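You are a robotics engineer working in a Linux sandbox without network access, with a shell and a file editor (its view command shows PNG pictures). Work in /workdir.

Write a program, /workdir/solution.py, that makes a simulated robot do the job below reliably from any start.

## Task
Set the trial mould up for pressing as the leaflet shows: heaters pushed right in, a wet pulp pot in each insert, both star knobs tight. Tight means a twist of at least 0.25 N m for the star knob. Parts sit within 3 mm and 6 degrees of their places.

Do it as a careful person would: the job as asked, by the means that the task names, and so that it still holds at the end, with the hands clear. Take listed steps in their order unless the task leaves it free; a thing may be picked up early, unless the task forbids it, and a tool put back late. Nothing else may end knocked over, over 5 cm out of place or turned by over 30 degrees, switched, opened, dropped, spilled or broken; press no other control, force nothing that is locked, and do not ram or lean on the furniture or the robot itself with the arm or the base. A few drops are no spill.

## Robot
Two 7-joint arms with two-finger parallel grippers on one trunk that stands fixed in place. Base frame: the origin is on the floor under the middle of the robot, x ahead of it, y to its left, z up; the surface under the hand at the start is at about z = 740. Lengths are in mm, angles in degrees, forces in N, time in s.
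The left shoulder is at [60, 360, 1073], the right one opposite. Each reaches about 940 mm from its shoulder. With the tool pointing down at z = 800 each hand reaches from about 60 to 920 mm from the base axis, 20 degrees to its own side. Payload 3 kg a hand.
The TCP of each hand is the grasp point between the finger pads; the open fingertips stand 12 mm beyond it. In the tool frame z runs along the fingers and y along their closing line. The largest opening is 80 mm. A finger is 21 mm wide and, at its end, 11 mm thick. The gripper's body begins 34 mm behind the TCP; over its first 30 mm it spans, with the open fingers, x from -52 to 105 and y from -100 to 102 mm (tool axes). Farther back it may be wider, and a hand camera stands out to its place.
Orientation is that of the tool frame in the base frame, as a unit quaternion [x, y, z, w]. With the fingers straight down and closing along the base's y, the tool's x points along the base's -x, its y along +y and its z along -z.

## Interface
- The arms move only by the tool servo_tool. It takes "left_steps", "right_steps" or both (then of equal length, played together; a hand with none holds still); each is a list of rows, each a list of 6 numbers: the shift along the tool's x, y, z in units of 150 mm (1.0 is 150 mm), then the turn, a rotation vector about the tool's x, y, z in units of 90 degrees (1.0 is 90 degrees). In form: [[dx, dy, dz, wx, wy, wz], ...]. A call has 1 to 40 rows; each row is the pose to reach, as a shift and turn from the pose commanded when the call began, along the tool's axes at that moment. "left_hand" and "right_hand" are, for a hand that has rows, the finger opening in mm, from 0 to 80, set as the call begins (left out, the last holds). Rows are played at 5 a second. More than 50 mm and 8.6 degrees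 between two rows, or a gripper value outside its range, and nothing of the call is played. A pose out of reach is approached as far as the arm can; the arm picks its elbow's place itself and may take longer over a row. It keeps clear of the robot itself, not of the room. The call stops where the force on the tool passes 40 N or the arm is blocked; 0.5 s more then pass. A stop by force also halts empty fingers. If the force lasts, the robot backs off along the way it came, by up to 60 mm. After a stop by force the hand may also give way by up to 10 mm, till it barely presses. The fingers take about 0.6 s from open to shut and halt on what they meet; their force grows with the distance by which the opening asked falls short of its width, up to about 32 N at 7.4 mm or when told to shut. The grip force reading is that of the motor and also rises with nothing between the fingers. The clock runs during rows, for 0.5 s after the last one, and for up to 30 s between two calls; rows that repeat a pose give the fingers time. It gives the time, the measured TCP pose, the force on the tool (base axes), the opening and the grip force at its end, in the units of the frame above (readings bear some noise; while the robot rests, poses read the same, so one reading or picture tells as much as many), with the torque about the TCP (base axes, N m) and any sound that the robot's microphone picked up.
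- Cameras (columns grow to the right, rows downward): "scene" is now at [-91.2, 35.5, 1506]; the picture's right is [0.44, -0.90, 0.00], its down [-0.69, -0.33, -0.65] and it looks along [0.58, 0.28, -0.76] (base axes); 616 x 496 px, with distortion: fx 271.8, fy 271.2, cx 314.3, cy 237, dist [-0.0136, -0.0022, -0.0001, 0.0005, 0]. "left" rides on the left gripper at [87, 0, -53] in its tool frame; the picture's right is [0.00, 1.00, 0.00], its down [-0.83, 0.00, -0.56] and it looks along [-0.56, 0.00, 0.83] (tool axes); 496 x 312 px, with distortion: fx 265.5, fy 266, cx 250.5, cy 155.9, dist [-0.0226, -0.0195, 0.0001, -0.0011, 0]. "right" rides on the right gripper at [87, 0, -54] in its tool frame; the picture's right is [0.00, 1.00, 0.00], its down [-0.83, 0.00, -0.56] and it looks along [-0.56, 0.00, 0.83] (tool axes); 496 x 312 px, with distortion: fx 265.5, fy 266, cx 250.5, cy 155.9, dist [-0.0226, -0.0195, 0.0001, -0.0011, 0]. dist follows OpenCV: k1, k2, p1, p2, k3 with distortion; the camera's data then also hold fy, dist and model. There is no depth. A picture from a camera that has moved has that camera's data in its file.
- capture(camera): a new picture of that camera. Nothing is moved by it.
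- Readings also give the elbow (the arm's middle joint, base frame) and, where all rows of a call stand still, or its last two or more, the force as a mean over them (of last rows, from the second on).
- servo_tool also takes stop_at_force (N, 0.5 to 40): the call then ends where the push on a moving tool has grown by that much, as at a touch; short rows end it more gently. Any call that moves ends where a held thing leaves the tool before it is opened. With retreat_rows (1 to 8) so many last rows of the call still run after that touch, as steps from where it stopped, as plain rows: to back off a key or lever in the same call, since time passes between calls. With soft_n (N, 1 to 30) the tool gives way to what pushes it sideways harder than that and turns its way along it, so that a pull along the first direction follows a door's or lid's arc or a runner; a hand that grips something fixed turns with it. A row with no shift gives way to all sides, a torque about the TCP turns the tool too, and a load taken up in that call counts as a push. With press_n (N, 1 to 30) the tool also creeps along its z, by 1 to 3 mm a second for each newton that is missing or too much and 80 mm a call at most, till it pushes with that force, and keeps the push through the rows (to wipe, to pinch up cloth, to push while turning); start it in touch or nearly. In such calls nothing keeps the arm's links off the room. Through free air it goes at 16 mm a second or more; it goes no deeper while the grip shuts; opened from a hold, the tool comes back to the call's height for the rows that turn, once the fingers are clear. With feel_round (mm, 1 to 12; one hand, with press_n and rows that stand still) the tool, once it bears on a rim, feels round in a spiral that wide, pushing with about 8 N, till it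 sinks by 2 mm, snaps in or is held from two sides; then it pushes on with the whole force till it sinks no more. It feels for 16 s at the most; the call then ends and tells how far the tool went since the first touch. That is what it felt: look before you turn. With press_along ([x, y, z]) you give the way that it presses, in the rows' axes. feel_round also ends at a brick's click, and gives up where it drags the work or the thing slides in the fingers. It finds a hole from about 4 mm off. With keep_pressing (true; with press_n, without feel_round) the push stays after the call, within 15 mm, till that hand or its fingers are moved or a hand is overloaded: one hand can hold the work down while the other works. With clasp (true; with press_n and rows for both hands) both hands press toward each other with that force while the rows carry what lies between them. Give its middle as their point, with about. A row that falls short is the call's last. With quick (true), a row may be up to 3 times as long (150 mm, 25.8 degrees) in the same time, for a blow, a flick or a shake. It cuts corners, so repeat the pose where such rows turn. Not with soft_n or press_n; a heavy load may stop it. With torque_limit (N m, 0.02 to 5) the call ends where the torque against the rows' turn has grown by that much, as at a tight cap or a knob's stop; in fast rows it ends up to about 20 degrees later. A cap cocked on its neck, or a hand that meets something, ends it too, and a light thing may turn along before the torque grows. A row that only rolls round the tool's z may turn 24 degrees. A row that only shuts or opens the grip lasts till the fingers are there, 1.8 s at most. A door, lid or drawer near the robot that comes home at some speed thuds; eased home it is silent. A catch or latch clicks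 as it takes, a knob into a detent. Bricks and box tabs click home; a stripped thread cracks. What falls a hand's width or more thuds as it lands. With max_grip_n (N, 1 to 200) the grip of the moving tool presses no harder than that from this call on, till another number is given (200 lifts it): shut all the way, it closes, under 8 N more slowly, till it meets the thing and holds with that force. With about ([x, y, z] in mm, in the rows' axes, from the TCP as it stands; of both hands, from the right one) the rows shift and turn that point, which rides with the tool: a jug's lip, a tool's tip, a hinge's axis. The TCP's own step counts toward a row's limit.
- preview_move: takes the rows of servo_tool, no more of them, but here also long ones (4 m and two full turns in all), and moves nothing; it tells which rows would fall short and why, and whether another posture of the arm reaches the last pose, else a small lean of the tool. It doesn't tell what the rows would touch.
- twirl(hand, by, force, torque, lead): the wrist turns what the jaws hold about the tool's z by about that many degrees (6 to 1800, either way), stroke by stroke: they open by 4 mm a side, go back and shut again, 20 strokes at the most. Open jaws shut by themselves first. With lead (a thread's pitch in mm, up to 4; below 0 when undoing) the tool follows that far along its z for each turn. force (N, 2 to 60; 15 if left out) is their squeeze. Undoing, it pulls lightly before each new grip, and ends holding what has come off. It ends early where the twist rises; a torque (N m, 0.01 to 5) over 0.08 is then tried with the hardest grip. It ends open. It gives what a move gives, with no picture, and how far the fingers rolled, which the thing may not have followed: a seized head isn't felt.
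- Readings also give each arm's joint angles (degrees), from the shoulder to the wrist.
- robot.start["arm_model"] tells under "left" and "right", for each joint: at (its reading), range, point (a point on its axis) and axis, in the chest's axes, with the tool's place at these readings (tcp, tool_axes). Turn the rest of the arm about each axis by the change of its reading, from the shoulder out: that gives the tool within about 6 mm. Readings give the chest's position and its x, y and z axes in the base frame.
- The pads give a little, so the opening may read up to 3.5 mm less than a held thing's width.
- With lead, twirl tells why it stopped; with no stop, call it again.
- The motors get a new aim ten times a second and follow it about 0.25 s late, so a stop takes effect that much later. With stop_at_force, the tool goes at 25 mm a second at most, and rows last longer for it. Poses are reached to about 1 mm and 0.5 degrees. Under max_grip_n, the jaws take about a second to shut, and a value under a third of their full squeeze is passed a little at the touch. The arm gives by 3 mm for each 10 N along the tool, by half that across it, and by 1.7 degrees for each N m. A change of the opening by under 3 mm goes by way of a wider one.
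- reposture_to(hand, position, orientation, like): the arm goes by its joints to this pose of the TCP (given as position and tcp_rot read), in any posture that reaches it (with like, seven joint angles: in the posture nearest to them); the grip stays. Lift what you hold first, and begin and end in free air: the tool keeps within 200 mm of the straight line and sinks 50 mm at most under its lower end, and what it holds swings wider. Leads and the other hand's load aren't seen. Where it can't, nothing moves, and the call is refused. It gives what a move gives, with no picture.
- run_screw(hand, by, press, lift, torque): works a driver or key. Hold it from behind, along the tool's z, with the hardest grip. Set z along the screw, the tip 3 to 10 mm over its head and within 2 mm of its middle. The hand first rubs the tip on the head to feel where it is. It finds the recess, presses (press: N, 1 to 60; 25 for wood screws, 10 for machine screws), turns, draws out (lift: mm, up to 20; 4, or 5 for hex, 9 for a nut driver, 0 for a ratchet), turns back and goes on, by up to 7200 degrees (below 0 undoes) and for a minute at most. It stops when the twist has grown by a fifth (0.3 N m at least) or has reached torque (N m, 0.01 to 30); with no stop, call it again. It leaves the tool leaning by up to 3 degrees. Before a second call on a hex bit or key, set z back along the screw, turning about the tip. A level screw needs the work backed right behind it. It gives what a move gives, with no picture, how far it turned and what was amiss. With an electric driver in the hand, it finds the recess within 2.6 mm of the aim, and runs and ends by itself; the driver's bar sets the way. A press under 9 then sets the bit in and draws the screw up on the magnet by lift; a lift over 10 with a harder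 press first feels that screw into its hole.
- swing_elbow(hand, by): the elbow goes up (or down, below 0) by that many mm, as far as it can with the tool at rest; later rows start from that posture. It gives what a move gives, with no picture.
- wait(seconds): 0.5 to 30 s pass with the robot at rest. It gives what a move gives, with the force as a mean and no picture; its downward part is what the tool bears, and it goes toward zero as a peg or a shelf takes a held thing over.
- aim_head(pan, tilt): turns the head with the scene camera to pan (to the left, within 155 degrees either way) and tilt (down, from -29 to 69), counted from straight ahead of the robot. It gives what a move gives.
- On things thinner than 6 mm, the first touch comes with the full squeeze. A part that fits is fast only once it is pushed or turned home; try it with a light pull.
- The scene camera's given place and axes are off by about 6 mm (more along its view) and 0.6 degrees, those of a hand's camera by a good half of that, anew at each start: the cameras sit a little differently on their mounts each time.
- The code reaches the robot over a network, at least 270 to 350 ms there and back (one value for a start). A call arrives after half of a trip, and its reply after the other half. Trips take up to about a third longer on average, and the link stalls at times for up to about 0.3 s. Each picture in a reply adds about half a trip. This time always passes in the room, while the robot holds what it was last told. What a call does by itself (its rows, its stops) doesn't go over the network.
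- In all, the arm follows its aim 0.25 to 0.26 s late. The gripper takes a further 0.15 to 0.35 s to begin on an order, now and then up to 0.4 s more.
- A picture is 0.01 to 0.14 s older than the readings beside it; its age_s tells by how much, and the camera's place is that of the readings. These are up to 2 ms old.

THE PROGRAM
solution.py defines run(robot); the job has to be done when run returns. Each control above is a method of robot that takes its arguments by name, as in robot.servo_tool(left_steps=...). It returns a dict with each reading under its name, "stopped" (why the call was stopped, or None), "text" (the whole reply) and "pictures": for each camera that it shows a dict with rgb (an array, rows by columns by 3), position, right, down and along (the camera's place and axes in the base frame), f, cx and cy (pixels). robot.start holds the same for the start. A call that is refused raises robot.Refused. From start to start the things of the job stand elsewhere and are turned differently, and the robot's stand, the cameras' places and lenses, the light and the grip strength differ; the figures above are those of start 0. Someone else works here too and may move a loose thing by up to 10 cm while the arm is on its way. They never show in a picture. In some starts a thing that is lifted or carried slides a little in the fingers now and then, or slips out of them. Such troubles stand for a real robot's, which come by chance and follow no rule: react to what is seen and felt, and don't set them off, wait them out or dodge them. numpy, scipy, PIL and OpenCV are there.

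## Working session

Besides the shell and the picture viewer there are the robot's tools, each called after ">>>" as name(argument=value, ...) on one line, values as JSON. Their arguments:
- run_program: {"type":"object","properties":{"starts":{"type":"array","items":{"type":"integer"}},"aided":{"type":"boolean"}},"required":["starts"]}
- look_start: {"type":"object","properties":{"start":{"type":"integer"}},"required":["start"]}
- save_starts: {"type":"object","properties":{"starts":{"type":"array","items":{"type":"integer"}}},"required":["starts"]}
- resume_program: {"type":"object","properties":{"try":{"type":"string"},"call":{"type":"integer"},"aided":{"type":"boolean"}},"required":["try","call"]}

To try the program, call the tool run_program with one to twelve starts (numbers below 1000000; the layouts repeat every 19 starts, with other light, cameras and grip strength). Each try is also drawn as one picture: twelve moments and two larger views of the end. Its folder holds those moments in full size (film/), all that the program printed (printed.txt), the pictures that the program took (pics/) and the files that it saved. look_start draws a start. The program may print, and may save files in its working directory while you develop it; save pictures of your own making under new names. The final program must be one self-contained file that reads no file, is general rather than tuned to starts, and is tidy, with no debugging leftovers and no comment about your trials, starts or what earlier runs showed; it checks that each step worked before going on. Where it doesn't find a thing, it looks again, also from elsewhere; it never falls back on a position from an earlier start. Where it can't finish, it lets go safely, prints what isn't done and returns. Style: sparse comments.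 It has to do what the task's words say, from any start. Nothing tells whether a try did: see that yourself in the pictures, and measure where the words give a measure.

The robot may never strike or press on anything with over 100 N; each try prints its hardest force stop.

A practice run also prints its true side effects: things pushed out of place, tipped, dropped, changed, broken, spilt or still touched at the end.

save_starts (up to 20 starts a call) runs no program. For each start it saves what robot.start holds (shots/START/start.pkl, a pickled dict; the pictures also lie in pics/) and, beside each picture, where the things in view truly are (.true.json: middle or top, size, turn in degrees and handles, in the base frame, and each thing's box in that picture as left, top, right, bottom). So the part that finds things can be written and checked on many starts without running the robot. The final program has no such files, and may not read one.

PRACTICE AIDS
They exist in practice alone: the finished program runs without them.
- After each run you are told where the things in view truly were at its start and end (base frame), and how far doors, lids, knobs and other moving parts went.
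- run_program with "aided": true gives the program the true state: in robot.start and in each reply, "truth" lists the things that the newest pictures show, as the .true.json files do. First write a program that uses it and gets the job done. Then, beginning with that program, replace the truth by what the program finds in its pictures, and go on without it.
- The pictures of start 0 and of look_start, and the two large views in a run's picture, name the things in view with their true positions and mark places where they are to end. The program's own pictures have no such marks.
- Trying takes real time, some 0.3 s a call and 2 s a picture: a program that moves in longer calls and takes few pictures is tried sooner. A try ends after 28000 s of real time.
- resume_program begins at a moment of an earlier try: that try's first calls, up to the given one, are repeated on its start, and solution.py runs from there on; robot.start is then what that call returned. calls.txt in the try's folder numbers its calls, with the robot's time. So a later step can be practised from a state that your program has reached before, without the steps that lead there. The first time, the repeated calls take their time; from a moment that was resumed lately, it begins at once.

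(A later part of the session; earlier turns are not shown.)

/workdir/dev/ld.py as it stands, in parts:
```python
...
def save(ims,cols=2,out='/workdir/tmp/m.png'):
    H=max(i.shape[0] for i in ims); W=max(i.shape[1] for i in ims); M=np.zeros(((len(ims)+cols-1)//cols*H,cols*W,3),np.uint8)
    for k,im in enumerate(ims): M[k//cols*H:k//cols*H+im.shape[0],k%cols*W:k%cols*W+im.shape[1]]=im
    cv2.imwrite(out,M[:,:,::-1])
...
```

```bash
cd /workdir && cat src/a_core.py src/g_job.py
```

```text
"""Sets the trial mould up for pressing, in the leaflet's order: heaters, sensor,
inserts, pots, stop sleeves, punch plate, star knobs. Millimetres and degrees."""
import re
from dataclasses import dataclass, replace
from itertools import islice, product

import cv2
import numpy as np
from scipy import ndimage
from scipy.optimize import least_squares
from scipy.spatial.transform import Rotation

TABLE, BASE_TOP = 740.0, 792.0
EX, EY, EZ = np.eye(3)


def vec(*values):
    return np.array(values, float)


def at_height(point, z):
    return vec(point[0], point[1], z)


def norm(v):
    return float(np.linalg.norm(v))


def wrap(angle, period=360.0):
    return (angle + period / 2) % period - period / 2


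def turn(rotvec):
    return Rotation.from_rotvec(rotvec, degrees=True).as_matrix()


def rotvec(matrix):
    return Rotation.from_matrix(matrix).as_rotvec(degrees=True)


def heading(yaw):
    return vec(np.cos(np.radians(yaw)), np.sin(np.radians(yaw)), 0)


def bearing(v):
    return float(np.degrees(np.arctan2(v[1], v[0])))


def tool_axes(yaw, lean=0.0, roll=0.0):
    """Fingers down with the camera looking toward `yaw`; a lean tips them that way, a roll to its left."""
    return Rotation.from_euler("ZXY", (yaw, roll, -lean), degrees=True).as_matrix() * (-1, 1, -1)


def tool_angles(axes):
    yaw, roll, pitch = Rotation.from_matrix(axes * (-1, 1, -1)).as_euler("ZXY", degrees=True)
    return vec(yaw, -pitch, roll)


def shifted(pose, shift):
    """A pose is x, y, z, yaw, lean and roll."""
    return np.r_[pose[:3] + shift, pose[3:]]


def circle(centre, radius, n, u=EX, v=EY):
    """Points on a circle, and their tangents."""
    a = np.arange(n)[:, None] * 2 * np.pi / n
    return centre + radius * (np.cos(a) * u + np.sin(a) * v), np.cos(a) * v - np.sin(a) * u


def segment(a, b, n):
    a, b = vec(*a), vec(*b)
    return a + (np.arange(n)[:, None] + 0.5) / n * (b - a), np.tile((b - a) / norm(b - a), (n, 1))


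def join(curves):
    return np.vstack([c[0] for c in curves]), np.vstack([c[1] for c in curves])


def corners(low, high):
    return np.array([(x, y, z) for x in (low[0], high[0]) for y in (low[1], high[1])
                     for z in (low[2], high[2])], float)


def drum(foot, radius, height):
    ring = circle(foot, radius, 16)[0]
    return np.vstack([ring, ring + height * EZ])


# ---------------------------------------------------------------- handling

# The right camera's x, y, z, the lean and the opening; the left one goes 600 mm beside it.
SURVEY = ((350, -250, 1070, -34, 80), (470, -250, 1070, -24, 20), (580, -250, 1100, -14, 80),
          (580, 50, 1100, -14, 20), (470, 50, 1070, -24, 80), (350, 50, 1070, -34, 20))
SURVEY_SHIFTS = vec(0, 0, 0), vec(-50, 65, 0), vec(-10, -90, 0)
PARKED = {"left": vec(392, 650, 980, 0, 0, 0), "right": vec(400, -500, 980, 0, 0, 0)}
PAD = np.array([((-9, 0, PAD_BACK), (9, 0, PAD_TIP))])
DETOUR = 60.0


def edge_grasps(plate):
    """Ways to pinch the upper edge of a tipped plate over its middle punch, which turns it parallel to the pads."""
    for sign, skew in product((1, -1), (0, 25)):
        axes = plate.axes @ tool_axes(90 - 90 * sign, 0, sign * (skew - 90))
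        pose = np.r_[plate.place + plate.axes @ vec(0, 24, -5) - (5 - skew / 7) * axes[:, 2], tool_angles(axes)]
        yield skew, Grasp(plate, pose, 0, -90 * sign)


def skew_grasps(part):
    target = part.place + part.kind.body[0] * part.axis
    for yaw, lean in product(range(0, 360, 20), (0, -25, 24)):
        grasp = SkewGrasp(part, np.r_[target, yaw, lean, 0], 90)
        grasp.pose[2] += max(0, part.floor + 1.5 - lowest(grasp.pose, hand_boxes(grasp.opening)))
        if lowest(grasp.pose, PAD) < target[2] - 2:
            yield 2 * DETOUR + abs(lean) / 10, grasp


def grasps(part):
    """Ways to take a part, each with a cost of its own."""
    kind, floor = part.kind, part.floor
    if kind is PLATE and part.tipped:
        yield from edge_grasps(part)
        return
    if kind is PLATE:
        ways = product((0, 180), (0,), (0, -18, 18), (0, -15, 15, -30, 30))
    elif kind is HEATER:
        ways = product((0, 180), (0, 12, 24, -15, -30), (0, -12, 12, -22, 22), (0,))
    elif part.upside_down:
        ways = product(range(0, 360, 20), (130, -156), (0,), (10,))
    elif part.tipped:
        yield from skew_grasps(part)
        ways = [(90 - 90 * sign, lean + sign * part.pitch, 0, kind.height - 6)
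                for sign, lean in product((1, -1), (-50, -25, 0, 24))]
    else:
        ways = product(range(0, 360, 10), (0, 12, 24, -15, -30, -45), (0,), (kind.grip, kind.grip + 7))
    for twist, level, roll, along in ways:
        axes, target = part.axes @ tool_axes(twist, level, roll), part.place + along * part.axis
        if kind is PLATE:
            target += (kind.grip + abs(roll) / 4) * part.axes[:, 2]
        pose = np.r_[target - kind.grip * axes[:, 2] * (kind is HEATER), tool_angles(axes)]
        pose[2] += max(0, floor + 1.5 - lowest(pose, hand_boxes(kind.opening)))
        if lowest(pose, PAD) > target[2] - 2:
            continue
        grasp = Grasp(part, pose, level, roll * (kind is PLATE))
        if kind is PLATE:
            yield abs(along), grasp
        elif kind is HEATER:
            yield abs(level) + 1.5 * abs(roll), grasp
        elif part.tipped:
            yield DETOUR * (grasp.upright_lean is None) + abs(level) / 10, grasp
        else:
            yield abs(level) + 10 * (along - kind.grip), grasp


class Handler:
    """Looks over the bench, and takes parts up and puts them down."""

    def __init__(self, robot):
        self.robot, self.bench = robot, Bench()
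        self.arms = Arm(robot, "left"), Arm(robot, "right")
        self.calibrated, self.surveys, self.views, self.failed_grasps = False, 0, [], []

    @property
    def base(self):
        return self.bench.base

    def travel(self, arm, pose, opening=None):
        """Up, across over everything, and down to a pose."""
        arm.anchor()
        for _ in range(2):
            if arm.swung:
                arm.rise(890)
                arm.anchor()
        pose = arm.unwound(pose)
        boxes = hand_boxes(max(arm.width, opening or 0), arm.load and arm.load.solid, shut=True)
        route = self.bench.route(arm.pose, pose, boxes, 18 if arm.load else 26, arm.kept_out)
        across = [row for start, goal in zip(route, route[1:]) for row in arm.line(goal, 48, False, start)]
        arm.move(arm.line(route[0], 25) + across + arm.line(pose, 28, start=route[-1]), opening)

    def park(self, arm):
        if norm(arm.pose - PARKED[arm.name]) > 20:
            self.travel(arm, PARKED[arm.name])
        arm.anchored = False  # Every stop of the other arm resets this one's commanded pose too.

    def engage(self, arm):
        for other in self.arms:
            if other is not arm:
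                self.park(other)
        return arm

    def handier_arm(self, point):
        return self.engage(min(self.arms, key=lambda arm: abs(norm(arm.wrist(np.r_[point, 0, 0, 0])) - 400)))

    def survey(self):
        """Takes in the whole table, each time from other places."""
        for arm in self.arms:
            if self.base:
                self.park(arm)
            arm.anchor()
        views, shift = {arm: [] for arm in self.arms}, SURVEY_SHIFTS[self.surveys % len(SURVEY_SHIFTS)]
        self.surveys += 1
        for x, y, z, lean, opening in SURVEY:
            right = np.r_[vec(x, y, z) + shift - tool_axes(0, lean) @ NOMINAL_MOUNT[0], 0, lean, 0]
            goals = shifted(right, 600 * EY), right
            paths = [arm.line(goal) for arm, goal in zip(self.arms, goals)]
            count = max(4, *map(len, paths)) + 2
            rows = {f"{arm.name}_steps": arm.rows((path + path[-1:] * count)[:count]) for arm, path in zip(self.arms, paths)}
            reply = self.robot.servo_tool(left_hand=opening, right_hand=opening, **rows)
            for arm, goal in zip(self.arms, goals):
                arm.took(reply, goal)
                views[arm].append(arm.look())
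        if not self.calibrated:
            self.calibrate(views)
        self.views = sum(views.values(), [])
        if not self.bench.locate_base(self.views):
            raise Setback("the mould's base isn't seen")
        self.bench.rebuild(self.views)
        DBG.bench(self.bench)  #DBG

    def calibrate(self, views):
        mounts = {arm: calibrate(views[arm]) for arm in self.arms}
        if not all(mounts.values()):
            raise Setback("the fingers aren't seen clearly")
        for arm, mount in mounts.items():
            for view in views[arm]:
                view.place(mount)
            arm.mount, arm.tint = mount, table_tint(views[arm])
            for view in views[arm]:
                view.set_tint(arm.tint)
        self.calibrated = True

    def work_yaw(self, arm, kind):
        return self.base.yaw - 90 * arm.side * (kind is not HEATER)

    def seating(self, arm, grasp):
        """The tool's pose with the part in its next seat, or None if this hold allows none."""
        kind = grasp.part.kind
        place, yaw = self.base.point(*self.base.next_seat(kind)), self.work_yaw(arm, kind)
        if grasp.level == grasp.bank == 0 and not (kind is HEATER and abs(wrap(grasp.part.yaw - grasp.pose[3])) > 90):
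            pose = arm.unwound(grasp.placing(place, yaw, 0, 0))
            return pose if arm.strain(pose) < 8 else None
        if kind is not SENSOR or not -70 < grasp.level < 45:
            return None
        cloud, boxes = self.bench.cloud(grasp.part), hand_boxes(kind.opening)
        poses = [arm.unwound(grasp.placing(place, yaw + twist, grasp.level, 0)) for twist in range(0, 360, 15)]
        rooms = [(min(clearance(cloud, shifted(pose, 10 * EZ), boxes), 14) - arm.strain(pose), pose)
                 for pose in poses if arm.strain(pose) < 4]
        room, pose = max(rooms, key=lambda option: option[0], default=(0, None))
        return pose if room > 9 else None

    def best_grasp(self, parts, looks=0):
        """Cost, arm and grasp of the best way to take one of the parts; after each look a hand would rather stay."""
        best = np.inf, None, None
        for part in parts:
            cloud = self.bench.cloud(part, clutter=part.kind in ROUND)
            alike = [part, part.end_for_end()] if part.kind is SLEEVE and part.tipped else [part]
            for cost, grasp in sorted((option for way in alike for option in grasps(way)), key=lambda option: option[0]):
                if cost > best[0]:
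                    break
                room, above = (clearance(cloud, pose, hand_boxes(grasp.opening)) for pose in (grasp.pose, grasp.brink))
                cost += 30 * max(0, 7 - room) + 3 * max(0, 14 - room) + 45 * sum(map(grasp.likeness, self.failed_grasps))
                for arm in self.arms if above > 6 else ():
                    held = replace(grasp, pose=arm.unwound(grasp.pose))
                    change = held.approach - arm.pose
                    total = (cost + max(arm.strain(held.pose), arm.strain(held.approach)) + norm(change[:3]) / 150
                             + abs(held.pose[3] - self.work_yaw(arm, part.kind)) / 30 + looks * min(norm(change), 25))
                    if total < best[0]:
                        total += DETOUR * (self.seating(arm, held) is None)
                    if total < best[0]:
                        best = total, arm, held
        return best

    def sight(self, arm, part):
        """The part as a look from close by shows it, or one from higher up."""
        close = arm.pose
        for lift in (0, 110):
            arm.rise(close[2] + lift)
            view = arm.look()
            shown = self.bench.update(view, part)
            if shown:
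                break
        else:
            raise Setback(f"the {part.kind.name} isn't where it was")
        seen = min(shown, key=lambda other: norm(other.middle - part.middle))
        if part.kind in ROUND and not seen.tipped:
            from_the_side = part.kind.body and arm.pose[4] > 18
            seen.place = (follow_outline(view, seen) if from_the_side else refine_round([view], seen)).place
        if lift and norm(seen.middle - part.middle) < 8:
            arm.glide(close)
        DBG.log("sight", part.kind.name, seen.place, seen.place - part.place, round(seen.score, 2), np.array([seen.yaw, seen.pitch, seen.roll]))  #DBG
        seen.pitch, seen.roll = (angle * (abs(angle) > 1.5) for angle in (seen.pitch, seen.roll))
        return seen

    def pick(self, parts):
        """Takes up one of the parts; returns the arm that holds it."""
        looks = 0
        for _ in range(12):
            cost, arm, grasp = self.best_grasp(parts, looks)
            if not grasp:
                raise Setback(f"the {parts[0].kind.name} is out of reach")
            DBG.log("grasp", arm.name, grasp.part.kind.name, grasp.pose, grasp.level, round(cost))  #DBG
            change = grasp.approach - arm.pose
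            if not looks or norm(change[:3]) > 12 or norm(change[3:]) > 8:
                self.travel(self.engage(arm), grasp.approach, grasp.opening)
                parts, looks = [self.sight(arm, grasp.part)], looks + 1
                continue
            arm.move(arm.line(grasp.brink, 10), grasp.opening)
            arm.touch(grasp.pose, 6)
            if norm(arm.position - grasp.pose[:3]) < 6.5 and arm.grip(grasp):
                self.bench.take(grasp.part)
                arm.look()  #DBG
                return arm
            DBG.setback("grasp failed")  #DBG
            self.failed_grasps.append(grasp.pose)
            arm.glide(grasp.approach)
            looks = 0
        raise Setback(f"the {parts[0].kind.name} can't be taken up")

    def resting_places(self, arm):
        """Poses for putting the held part on free table, each with the part as it then rests."""
        grasp = arm.load
        tilt = grasp.pose[4] if grasp.upright_lean is None else grasp.upright_lean, np.clip(grasp.bank, -43, 43)
        cloud, boxes = self.bench.cloud(), hand_boxes(grasp.opening, grasp.solid)
        near = at_height(0.7 * self.base.centre + 0.3 * arm.position, TABLE)
        for spot in self.bench.free_spots(grasp.part.kind.radius, near)[::5]:
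            for yaw in arm.pose[3] + vec(0, 45, -45, 90, -90, 135, -135, 180):
                part = grasp.carried(np.r_[spot, yaw, tilt]).resting()
                pose = arm.unwound(grasp.placing(part.place, yaw, *tilt))
                if arm.strain(pose) > 3 or not self.bench.is_free(part.top()):
                    continue
                over, part = grasp.roll_over(pose) if grasp.by_edge else (pose, part)
                if all(arm.strain(p) < 3 and clearance(cloud, p, boxes) > 12 for p in (pose, over)):
                    yield pose, replace(part, pitch=np.clip(part.pitch, -90, 90) * part.tipped, roll=0.0).resting()
                    if part.kind in ROUND and not part.tipped:
                        break

    def resting_place(self, arm):
        """The resting place from where the part is best taken up again."""
        options = []
        for pose, part in islice(self.resting_places(arm), 60):
            options.append((self.best_grasp([part])[0], len(options), pose, part))
            if options[-1][0] < 25 + DETOUR * part.tipped:
                break
        if not options:
            raise Setback("there is no free room on the table")
        return min(options)[2:]

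    def set_down(self, arm):
        for _ in range(3):
            pose, part = self.resting_place(arm)
            DBG.log("set down", part.kind.name, pose, part.place, part.yaw, part.pitch)  #DBG
            self.travel(arm, shifted(pose, 45 * EZ))
            arm.touch(shifted(pose, -6 * EZ), 3, slow=12)
            if arm.pose[2] < pose[2] + 12:
                break
            self.bench.mark(part, 30, free=False)
        if arm.load.by_edge:
            # Pressed onto the table so that it doesn't slide, the plate rolls upright in a light pinch.
            past, arm.load = arm.load.roll_over(arm.pose)[0], None
            arm.glide(shifted(arm.pose, -6 * EZ))
            arm.look()  #DBG
            arm.play(arm.line(at_height((arm.pose + past) / 2, arm.pose[2]), 3, False), 0, max_grip_n=2)
            arm.look()  #DBG
            for _ in range(2):
                arm.play(arm.line(past, 3, False), 18)
            arm.look()  #DBG
        else:
            arm.release()
        self.bench.parts.append(part)
        arm.glide(arm.position - 36 * arm.axes[:, 2] + 12 * EZ)
        return part

    def fetch(self, parts):
        """Takes up a part in a hold that allows seating it, by way of the table if need be."""
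        for _ in range(4):
            arm = self.pick(parts)
            if self.seating(arm, arm.load) is not None:
                return arm
            parts = [self.set_down(arm)]
        raise Setback(f"the {parts[0].kind.name} can't be brought to its seat")


# ---------------------------------------------------------------- the job

LANE_START = -142.0
LEAD_IN = {SENSOR: 20, INSERT: 21, POT: 35, SLEEVE: 64, PLATE: 36, KNOB: 18}
TOLERANCE = 3.0
TIGHT = 0.3
VIEWPOINTS = (0, 0), (25, 25), (-15, -30)
# Yaw and lean with which a heater's tip tries its bore; it may sit askew in the fingers.
POKES = sorted(((1.1 * i, 0.5 + 1.2 * (k + i % 2 / 2)) for i in range(-2, 3) for k in range(-4, 5)),
               key=lambda poke: np.hypot(1.5 * poke[0], poke[1] - 0.7))[:20]


class Job(Handler):
    def view_base(self, arm, kind, y, shift=(0, 0)):
        x, y, z = (-75, y / 2, 895) if kind is HEATER else (0, y + 35 * arm.side, 915)
        yaw = self.work_yaw(arm, kind)
        self.travel(arm, np.r_[self.base.point(x, y, z) + turn(yaw * EZ) @ vec(*shift, 0), yaw, 0, 0], 80)
        return arm.look()

    def inspect(self, arm, kind, seat):
        """Looks at the base afresh, if need be from several places, and tells how far a part is from its seat."""
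        found, off = False, np.inf
        self.base.fitted.append((kind, seat))
        try:
            for shift in VIEWPOINTS:
                view = self.view_base(arm, kind, seat[1], shift)
                found |= self.bench.locate_base([view])
                off = min(off, misplacement(view, self.base.parts()[-1]))
                if found and off < TOLERANCE:
                    break
        finally:
            self.base.fitted.pop()
        if not found:
            raise Setback("the mould's base isn't seen")
        return off

    def present(self, kind, parts=None):
        """Fetches a part and looks at the base from over its seat; returns the arm and its pose with the part home."""
        parts = parts or self.bench.loose(kind)
        if not parts:
            raise Setback(f"no {kind.name} is seen")
        arm = self.fetch(parts)
        self.travel(arm, np.r_[at_height(self.seating(arm, arm.load), 900), self.work_yaw(arm, kind), 0, 0])
        arm.anchor()
        if kind is not PLATE:
            view = arm.look()
            view.paint(view.clear, arm.load.carried(arm.pose).solid(3))
            self.base.refit([view])
        home = self.seating(arm, arm.load)
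        if home is None:
            raise Setback(f"the {kind.name} can't be brought to its seat")
        if kind is not HEATER:
            if arm.load.level:
                self.travel(arm, shifted(home, 70 * EZ))
            arm.glide(shifted(home, LEAD_IN[kind] * EZ))
        return arm, home

    def clear_lane(self, y):
        """Moves parts out of the way to a bore, all but one heater, which it returns."""
        boxes = hand_boxes(HEATER.opening, corners((-82, -9, -6), (13, 9, 13)))
        lane = [np.r_[self.base.point(x, y, 767), self.base.yaw, 0, 0] for x in np.linspace(LANE_START, -110, 4)]
        for _ in range(6):
            blocking = [part for part in self.bench.parts if min(clearance(part.top(), pose, boxes) for pose in lane) < 10]
            others = [part for part in blocking if part.kind is not HEATER]
            if not others and len(blocking) < 2:
                return blocking
            self.set_down(self.pick((others or blocking)[:1]))
        raise Setback("the way to the heater bores isn't clear")

    def sweep_lane(self, y):
        """Eases a holder that juts into the way to a bore aside, with the shut fingertips."""
        x, across, _ = (self.base.local(self.bench.clutter) - y * EY).T
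        jutting = across[(x > LANE_START - 14) & (x < -88) & (abs(across) < 25)]
        DBG.log("jutting", len(jutting))  #DBG
        if len(jutting) < 6:
            return False
        side = np.sign(jutting.mean())
        edge = max((side * jutting).min(), -6)
        arm = self.handier_arm(self.base.point(LANE_START, y, TABLE))
        for x in np.linspace(-100, LANE_START, 3):
            start, end = (self.base.point(x, y + side * offset, TABLE + 15) for offset in (edge - 24, 18))
            self.travel(arm, np.r_[start + 30 * EZ, self.base.yaw, 0, 0], 0)
            if not arm.touch(start, 4):
                arm.touch(end, 12)
                arm.glide(start)
        self.survey()
        return True

    def fit_heater(self, seat):
        x, y, z = seat
        in_lane = self.clear_lane(y)
        if self.sweep_lane(y):
            in_lane = self.clear_lane(y)
        arm, home = self.present(HEATER, in_lane)

        def at(head, yaw=0.0, lean=0.0):
            return arm.load.placing(self.base.point(head, y, z), home[3] + yaw, lean, 0)

        def depth():
            return self.base.local(arm.load.carried(arm.pose).place)[0]

        self.travel(arm, shifted(at(LANE_START), 35 * EZ))
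        if arm.touch(at(LANE_START), 5):
            raise Setback("the heater met something before the base")
        for poke in POKES:
            arm.glide(at(LANE_START + 3, *poke), 5)
            if not arm.touch(at(-120, *poke), 5, slow=16) or depth() > -126:
                break
            arm.glide(arm.position - 6 * heading(self.base.yaw), 6)
        else:
            raise Setback("the heater doesn't find its bore")
        DBG.log("poke", POKES.index(poke), poke)  #DBG
        arm.touch(at(-76, *poke), 14)
        if depth() < -100:
            arm.touch(at(LANE_START, *poke), 20)
            raise Setback("the heater sticks in its bore")
        behind = self.behind_heater(seat, x - depth())
        arm.release()
        arm.glide(behind, 15)
        arm.set_fingers(0)
        self.push_heater(arm, seat)
        return arm

    def behind_heater(self, seat, out):
        return np.r_[self.base.point(*seat + vec(-32 - out, 0, 9)), self.base.yaw, 0, 0]

    def push_heater(self, arm, seat, out=None):
        """Pushes a heater home with the shut fingertips, going behind it first if told how far it is out."""
        if out is not None:
            self.travel(arm, shifted(self.behind_heater(seat, out), 35 * EZ), 0)
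            if arm.touch(self.behind_heater(seat, out), 5):
                raise Setback("the fingers met something behind the heater")
        arm.touch(self.behind_heater(seat, -17), 18, slow=14)
        arm.glide(arm.position - 14 * heading(self.base.yaw), 10)
        arm.rise(815)

    def fit_upright(self, kind):
        arm, home = self.present(kind)
        if kind is POT:
            if not arm.touch(shifted(home, -2 * EZ), 3, slow=18) or arm.pose[2] > home[2] + 14:
                raise Setback("the pot doesn't go into its insert")
        else:
            force = 12 if kind is PLATE else 8
            arm.touch(shifted(home, -7 * EZ), force, slow=11)
            for search in ({}, {"feel_round": 5}, {"feel_round": 8}):
                if arm.pose[2] > home[2] + 3.5:
                    arm.play([arm.pose] * 4, press_n=10, press_along=(-EZ @ arm.axes).tolist(), **search)
                    arm.touch(at_height(arm.pose, min(home[2], arm.pose[2]) - 7), force, slow=11)
            if arm.pose[2] > home[2] + 4.5:
                raise Setback(f"the {kind.name} doesn't go home")
        arm.release()
        arm.rise(890)
        return arm

    def fit_knob(self, seat):
        arm, home = self.present(KNOB)
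        if not arm.touch(home, 4, slow=16):
            raise Setback("the star knob doesn't meet its post")
        arm.play([arm.pose] * 4, press_n=8, feel_round=6)
        arm.release()
        self.tighten(arm, seat)
        return arm

    def tighten(self, arm, seat):
        """Screws down the knob that is on a post, with the hand on the post's axis."""
        pose = np.r_[self.base.point(*seat) + (KNOB.grip + 6) * EZ, self.work_yaw(arm, KNOB), 0, 0]
        self.travel(arm, shifted(pose, 30 * EZ), KNOB.opening)
        arm.touch(pose, 4)
        for call in range(7):
            twist = arm.twirl(900, force=15 if call < 3 else 30)
            if twist >= TIGHT or arm.width < KNOB.radius:
                break
            pose[2:4] = np.clip(arm.pose[2], seat[2] + KNOB.grip + 1, pose[2]), arm.pose[3]
            arm.glide(pose)
        arm.rise(900)
        if twist < TIGHT:
            raise Setback("the star knob doesn't get tight")

    def mend(self, kind, seat):
        """Finishes a part that is already on its way into its seat; returns the arm used, or None."""
        arm = self.handier_arm(self.base.point(*seat))
        off = self.inspect(arm, kind, seat)
        if kind is KNOB and off < 10:
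            self.tighten(arm, seat)
        elif kind is HEATER and off < np.inf:
            self.push_heater(arm, seat, off)
        elif off > TOLERANCE:
            self.clear_base()
            return None
        return arm

    def clear_base(self):
        """Seeks missing parts on top of the base, and takes them back to the table."""
        for kind in (HEATER, *ROUND):
            if len(self.bench.loose(kind)) < self.bench.left_to_fit(kind):
                for part in self.bench.gather(self.views, kind, BASE_TOP)[:1]:
                    DBG.log("stray", kind.name, part.place, part.yaw, part.pitch, part.score)  #DBG
                    self.bench.parts.append(part)
                    self.set_down(self.pick([part]))

    def free_hands(self):
        for arm in self.arms:
            if self.base and arm.pose[2] < 890:
                arm.rise(arm.pose[2] + 50)
            if arm.load:
                self.set_down(arm)

    def advance(self, kind, again):
        """Fits the next part of a kind and sees that it sits right."""
        if again or not self.base:
            self.free_hands()
            self.survey()
        if kind is HEATER and not again:
            self.base.put_off_lanes_near([heater.place for heater in self.bench.loose(HEATER)])
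        seat = self.base.next_seat(kind)
        DBG.log("STEP", len(self.base.fitted), kind.name, seat)  #DBG
        arm = self.mend(kind, seat) if again else None
        if not arm:
            arm = (self.fit_heater(seat) if kind is HEATER else self.fit_knob(seat) if kind is KNOB
                   else self.fit_upright(kind))
        if self.inspect(arm, kind, seat) > TOLERANCE:
            raise Setback(f"the {kind.name} isn't seen in its seat")
        self.base.fitted.append((kind, seat))

    def review(self, again):
        """Sees that the heaters and the sensor are still home."""
        if again:
            self.free_hands()
        arm = self.handier_arm(self.base.point(0, 0, BASE_TOP))
        view = self.view_base(arm, HEATER, (0, -60, 60)[again % 3])
        self.base.refit([view])
        for (kind, seat), part in zip(self.base.fitted, self.base.parts()):
            off = misplacement(view, part) if kind in (HEATER, SENSOR) else 0
            if off > TOLERANCE * (1 if kind is HEATER else 2):
                if kind is HEATER and off < np.inf:
                    self.push_heater(arm, seat, off)
                raise Setback(f"a {kind.name} isn't seen in its seat any more")

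    def leave(self, again):
        if again < 3:
            self.free_hands()
        for arm in self.arms if self.base else ():
            self.park(arm)

    def persist(self, step, *arguments):
        """Tries a step several times; returns what still went wrong, or None."""
        for again in range(6):
            try:
                return step(*arguments, again)
            except (Setback, self.robot.Refused, ValueError, IndexError, cv2.error) as setback:
                trouble = setback
                print(f"Setback: {setback}.")
                DBG.setback(setback)  #DBG
        return trouble


def run(robot):
    job = Job(robot)
    steps = [kind for kind in SEATS for _ in range(kind.count)]
    for done, kind in enumerate(steps):
        trouble = job.persist(job.advance, kind)
        if trouble:
            print(f"Stopped, as {trouble}. Not fitted: {', '.join(kind.name for kind in steps[done:])}.")
            break
    else:
        trouble = job.persist(job.review)
        print(f"Not sure of the result: {trouble}." if trouble else "The mould is set up for pressing.")
    trouble = job.persist(job.leave)
    if trouble:
        print(f"The hands aren't parked: {trouble}.")
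```

```bash
cd /workdir && python3 -c "
from PIL import Image
names=['343_right','378_left','380_left','382_left','388_left','425_left','429_left','431_left','441_left','447_left','493_left','586_left']
ims=[Image.open(f'runs/060_start1018/pics/{n}.png').convert('RGB') for n in names]
w,h=ims[0].size
m=Image.new('RGB',(w*3,h*4))
for i,im in enumerate(ims): m.paste(im,((i%3)*w,(i//3)*h))
m.save('tmp/m.png')
"
```

```text
(no output)
```

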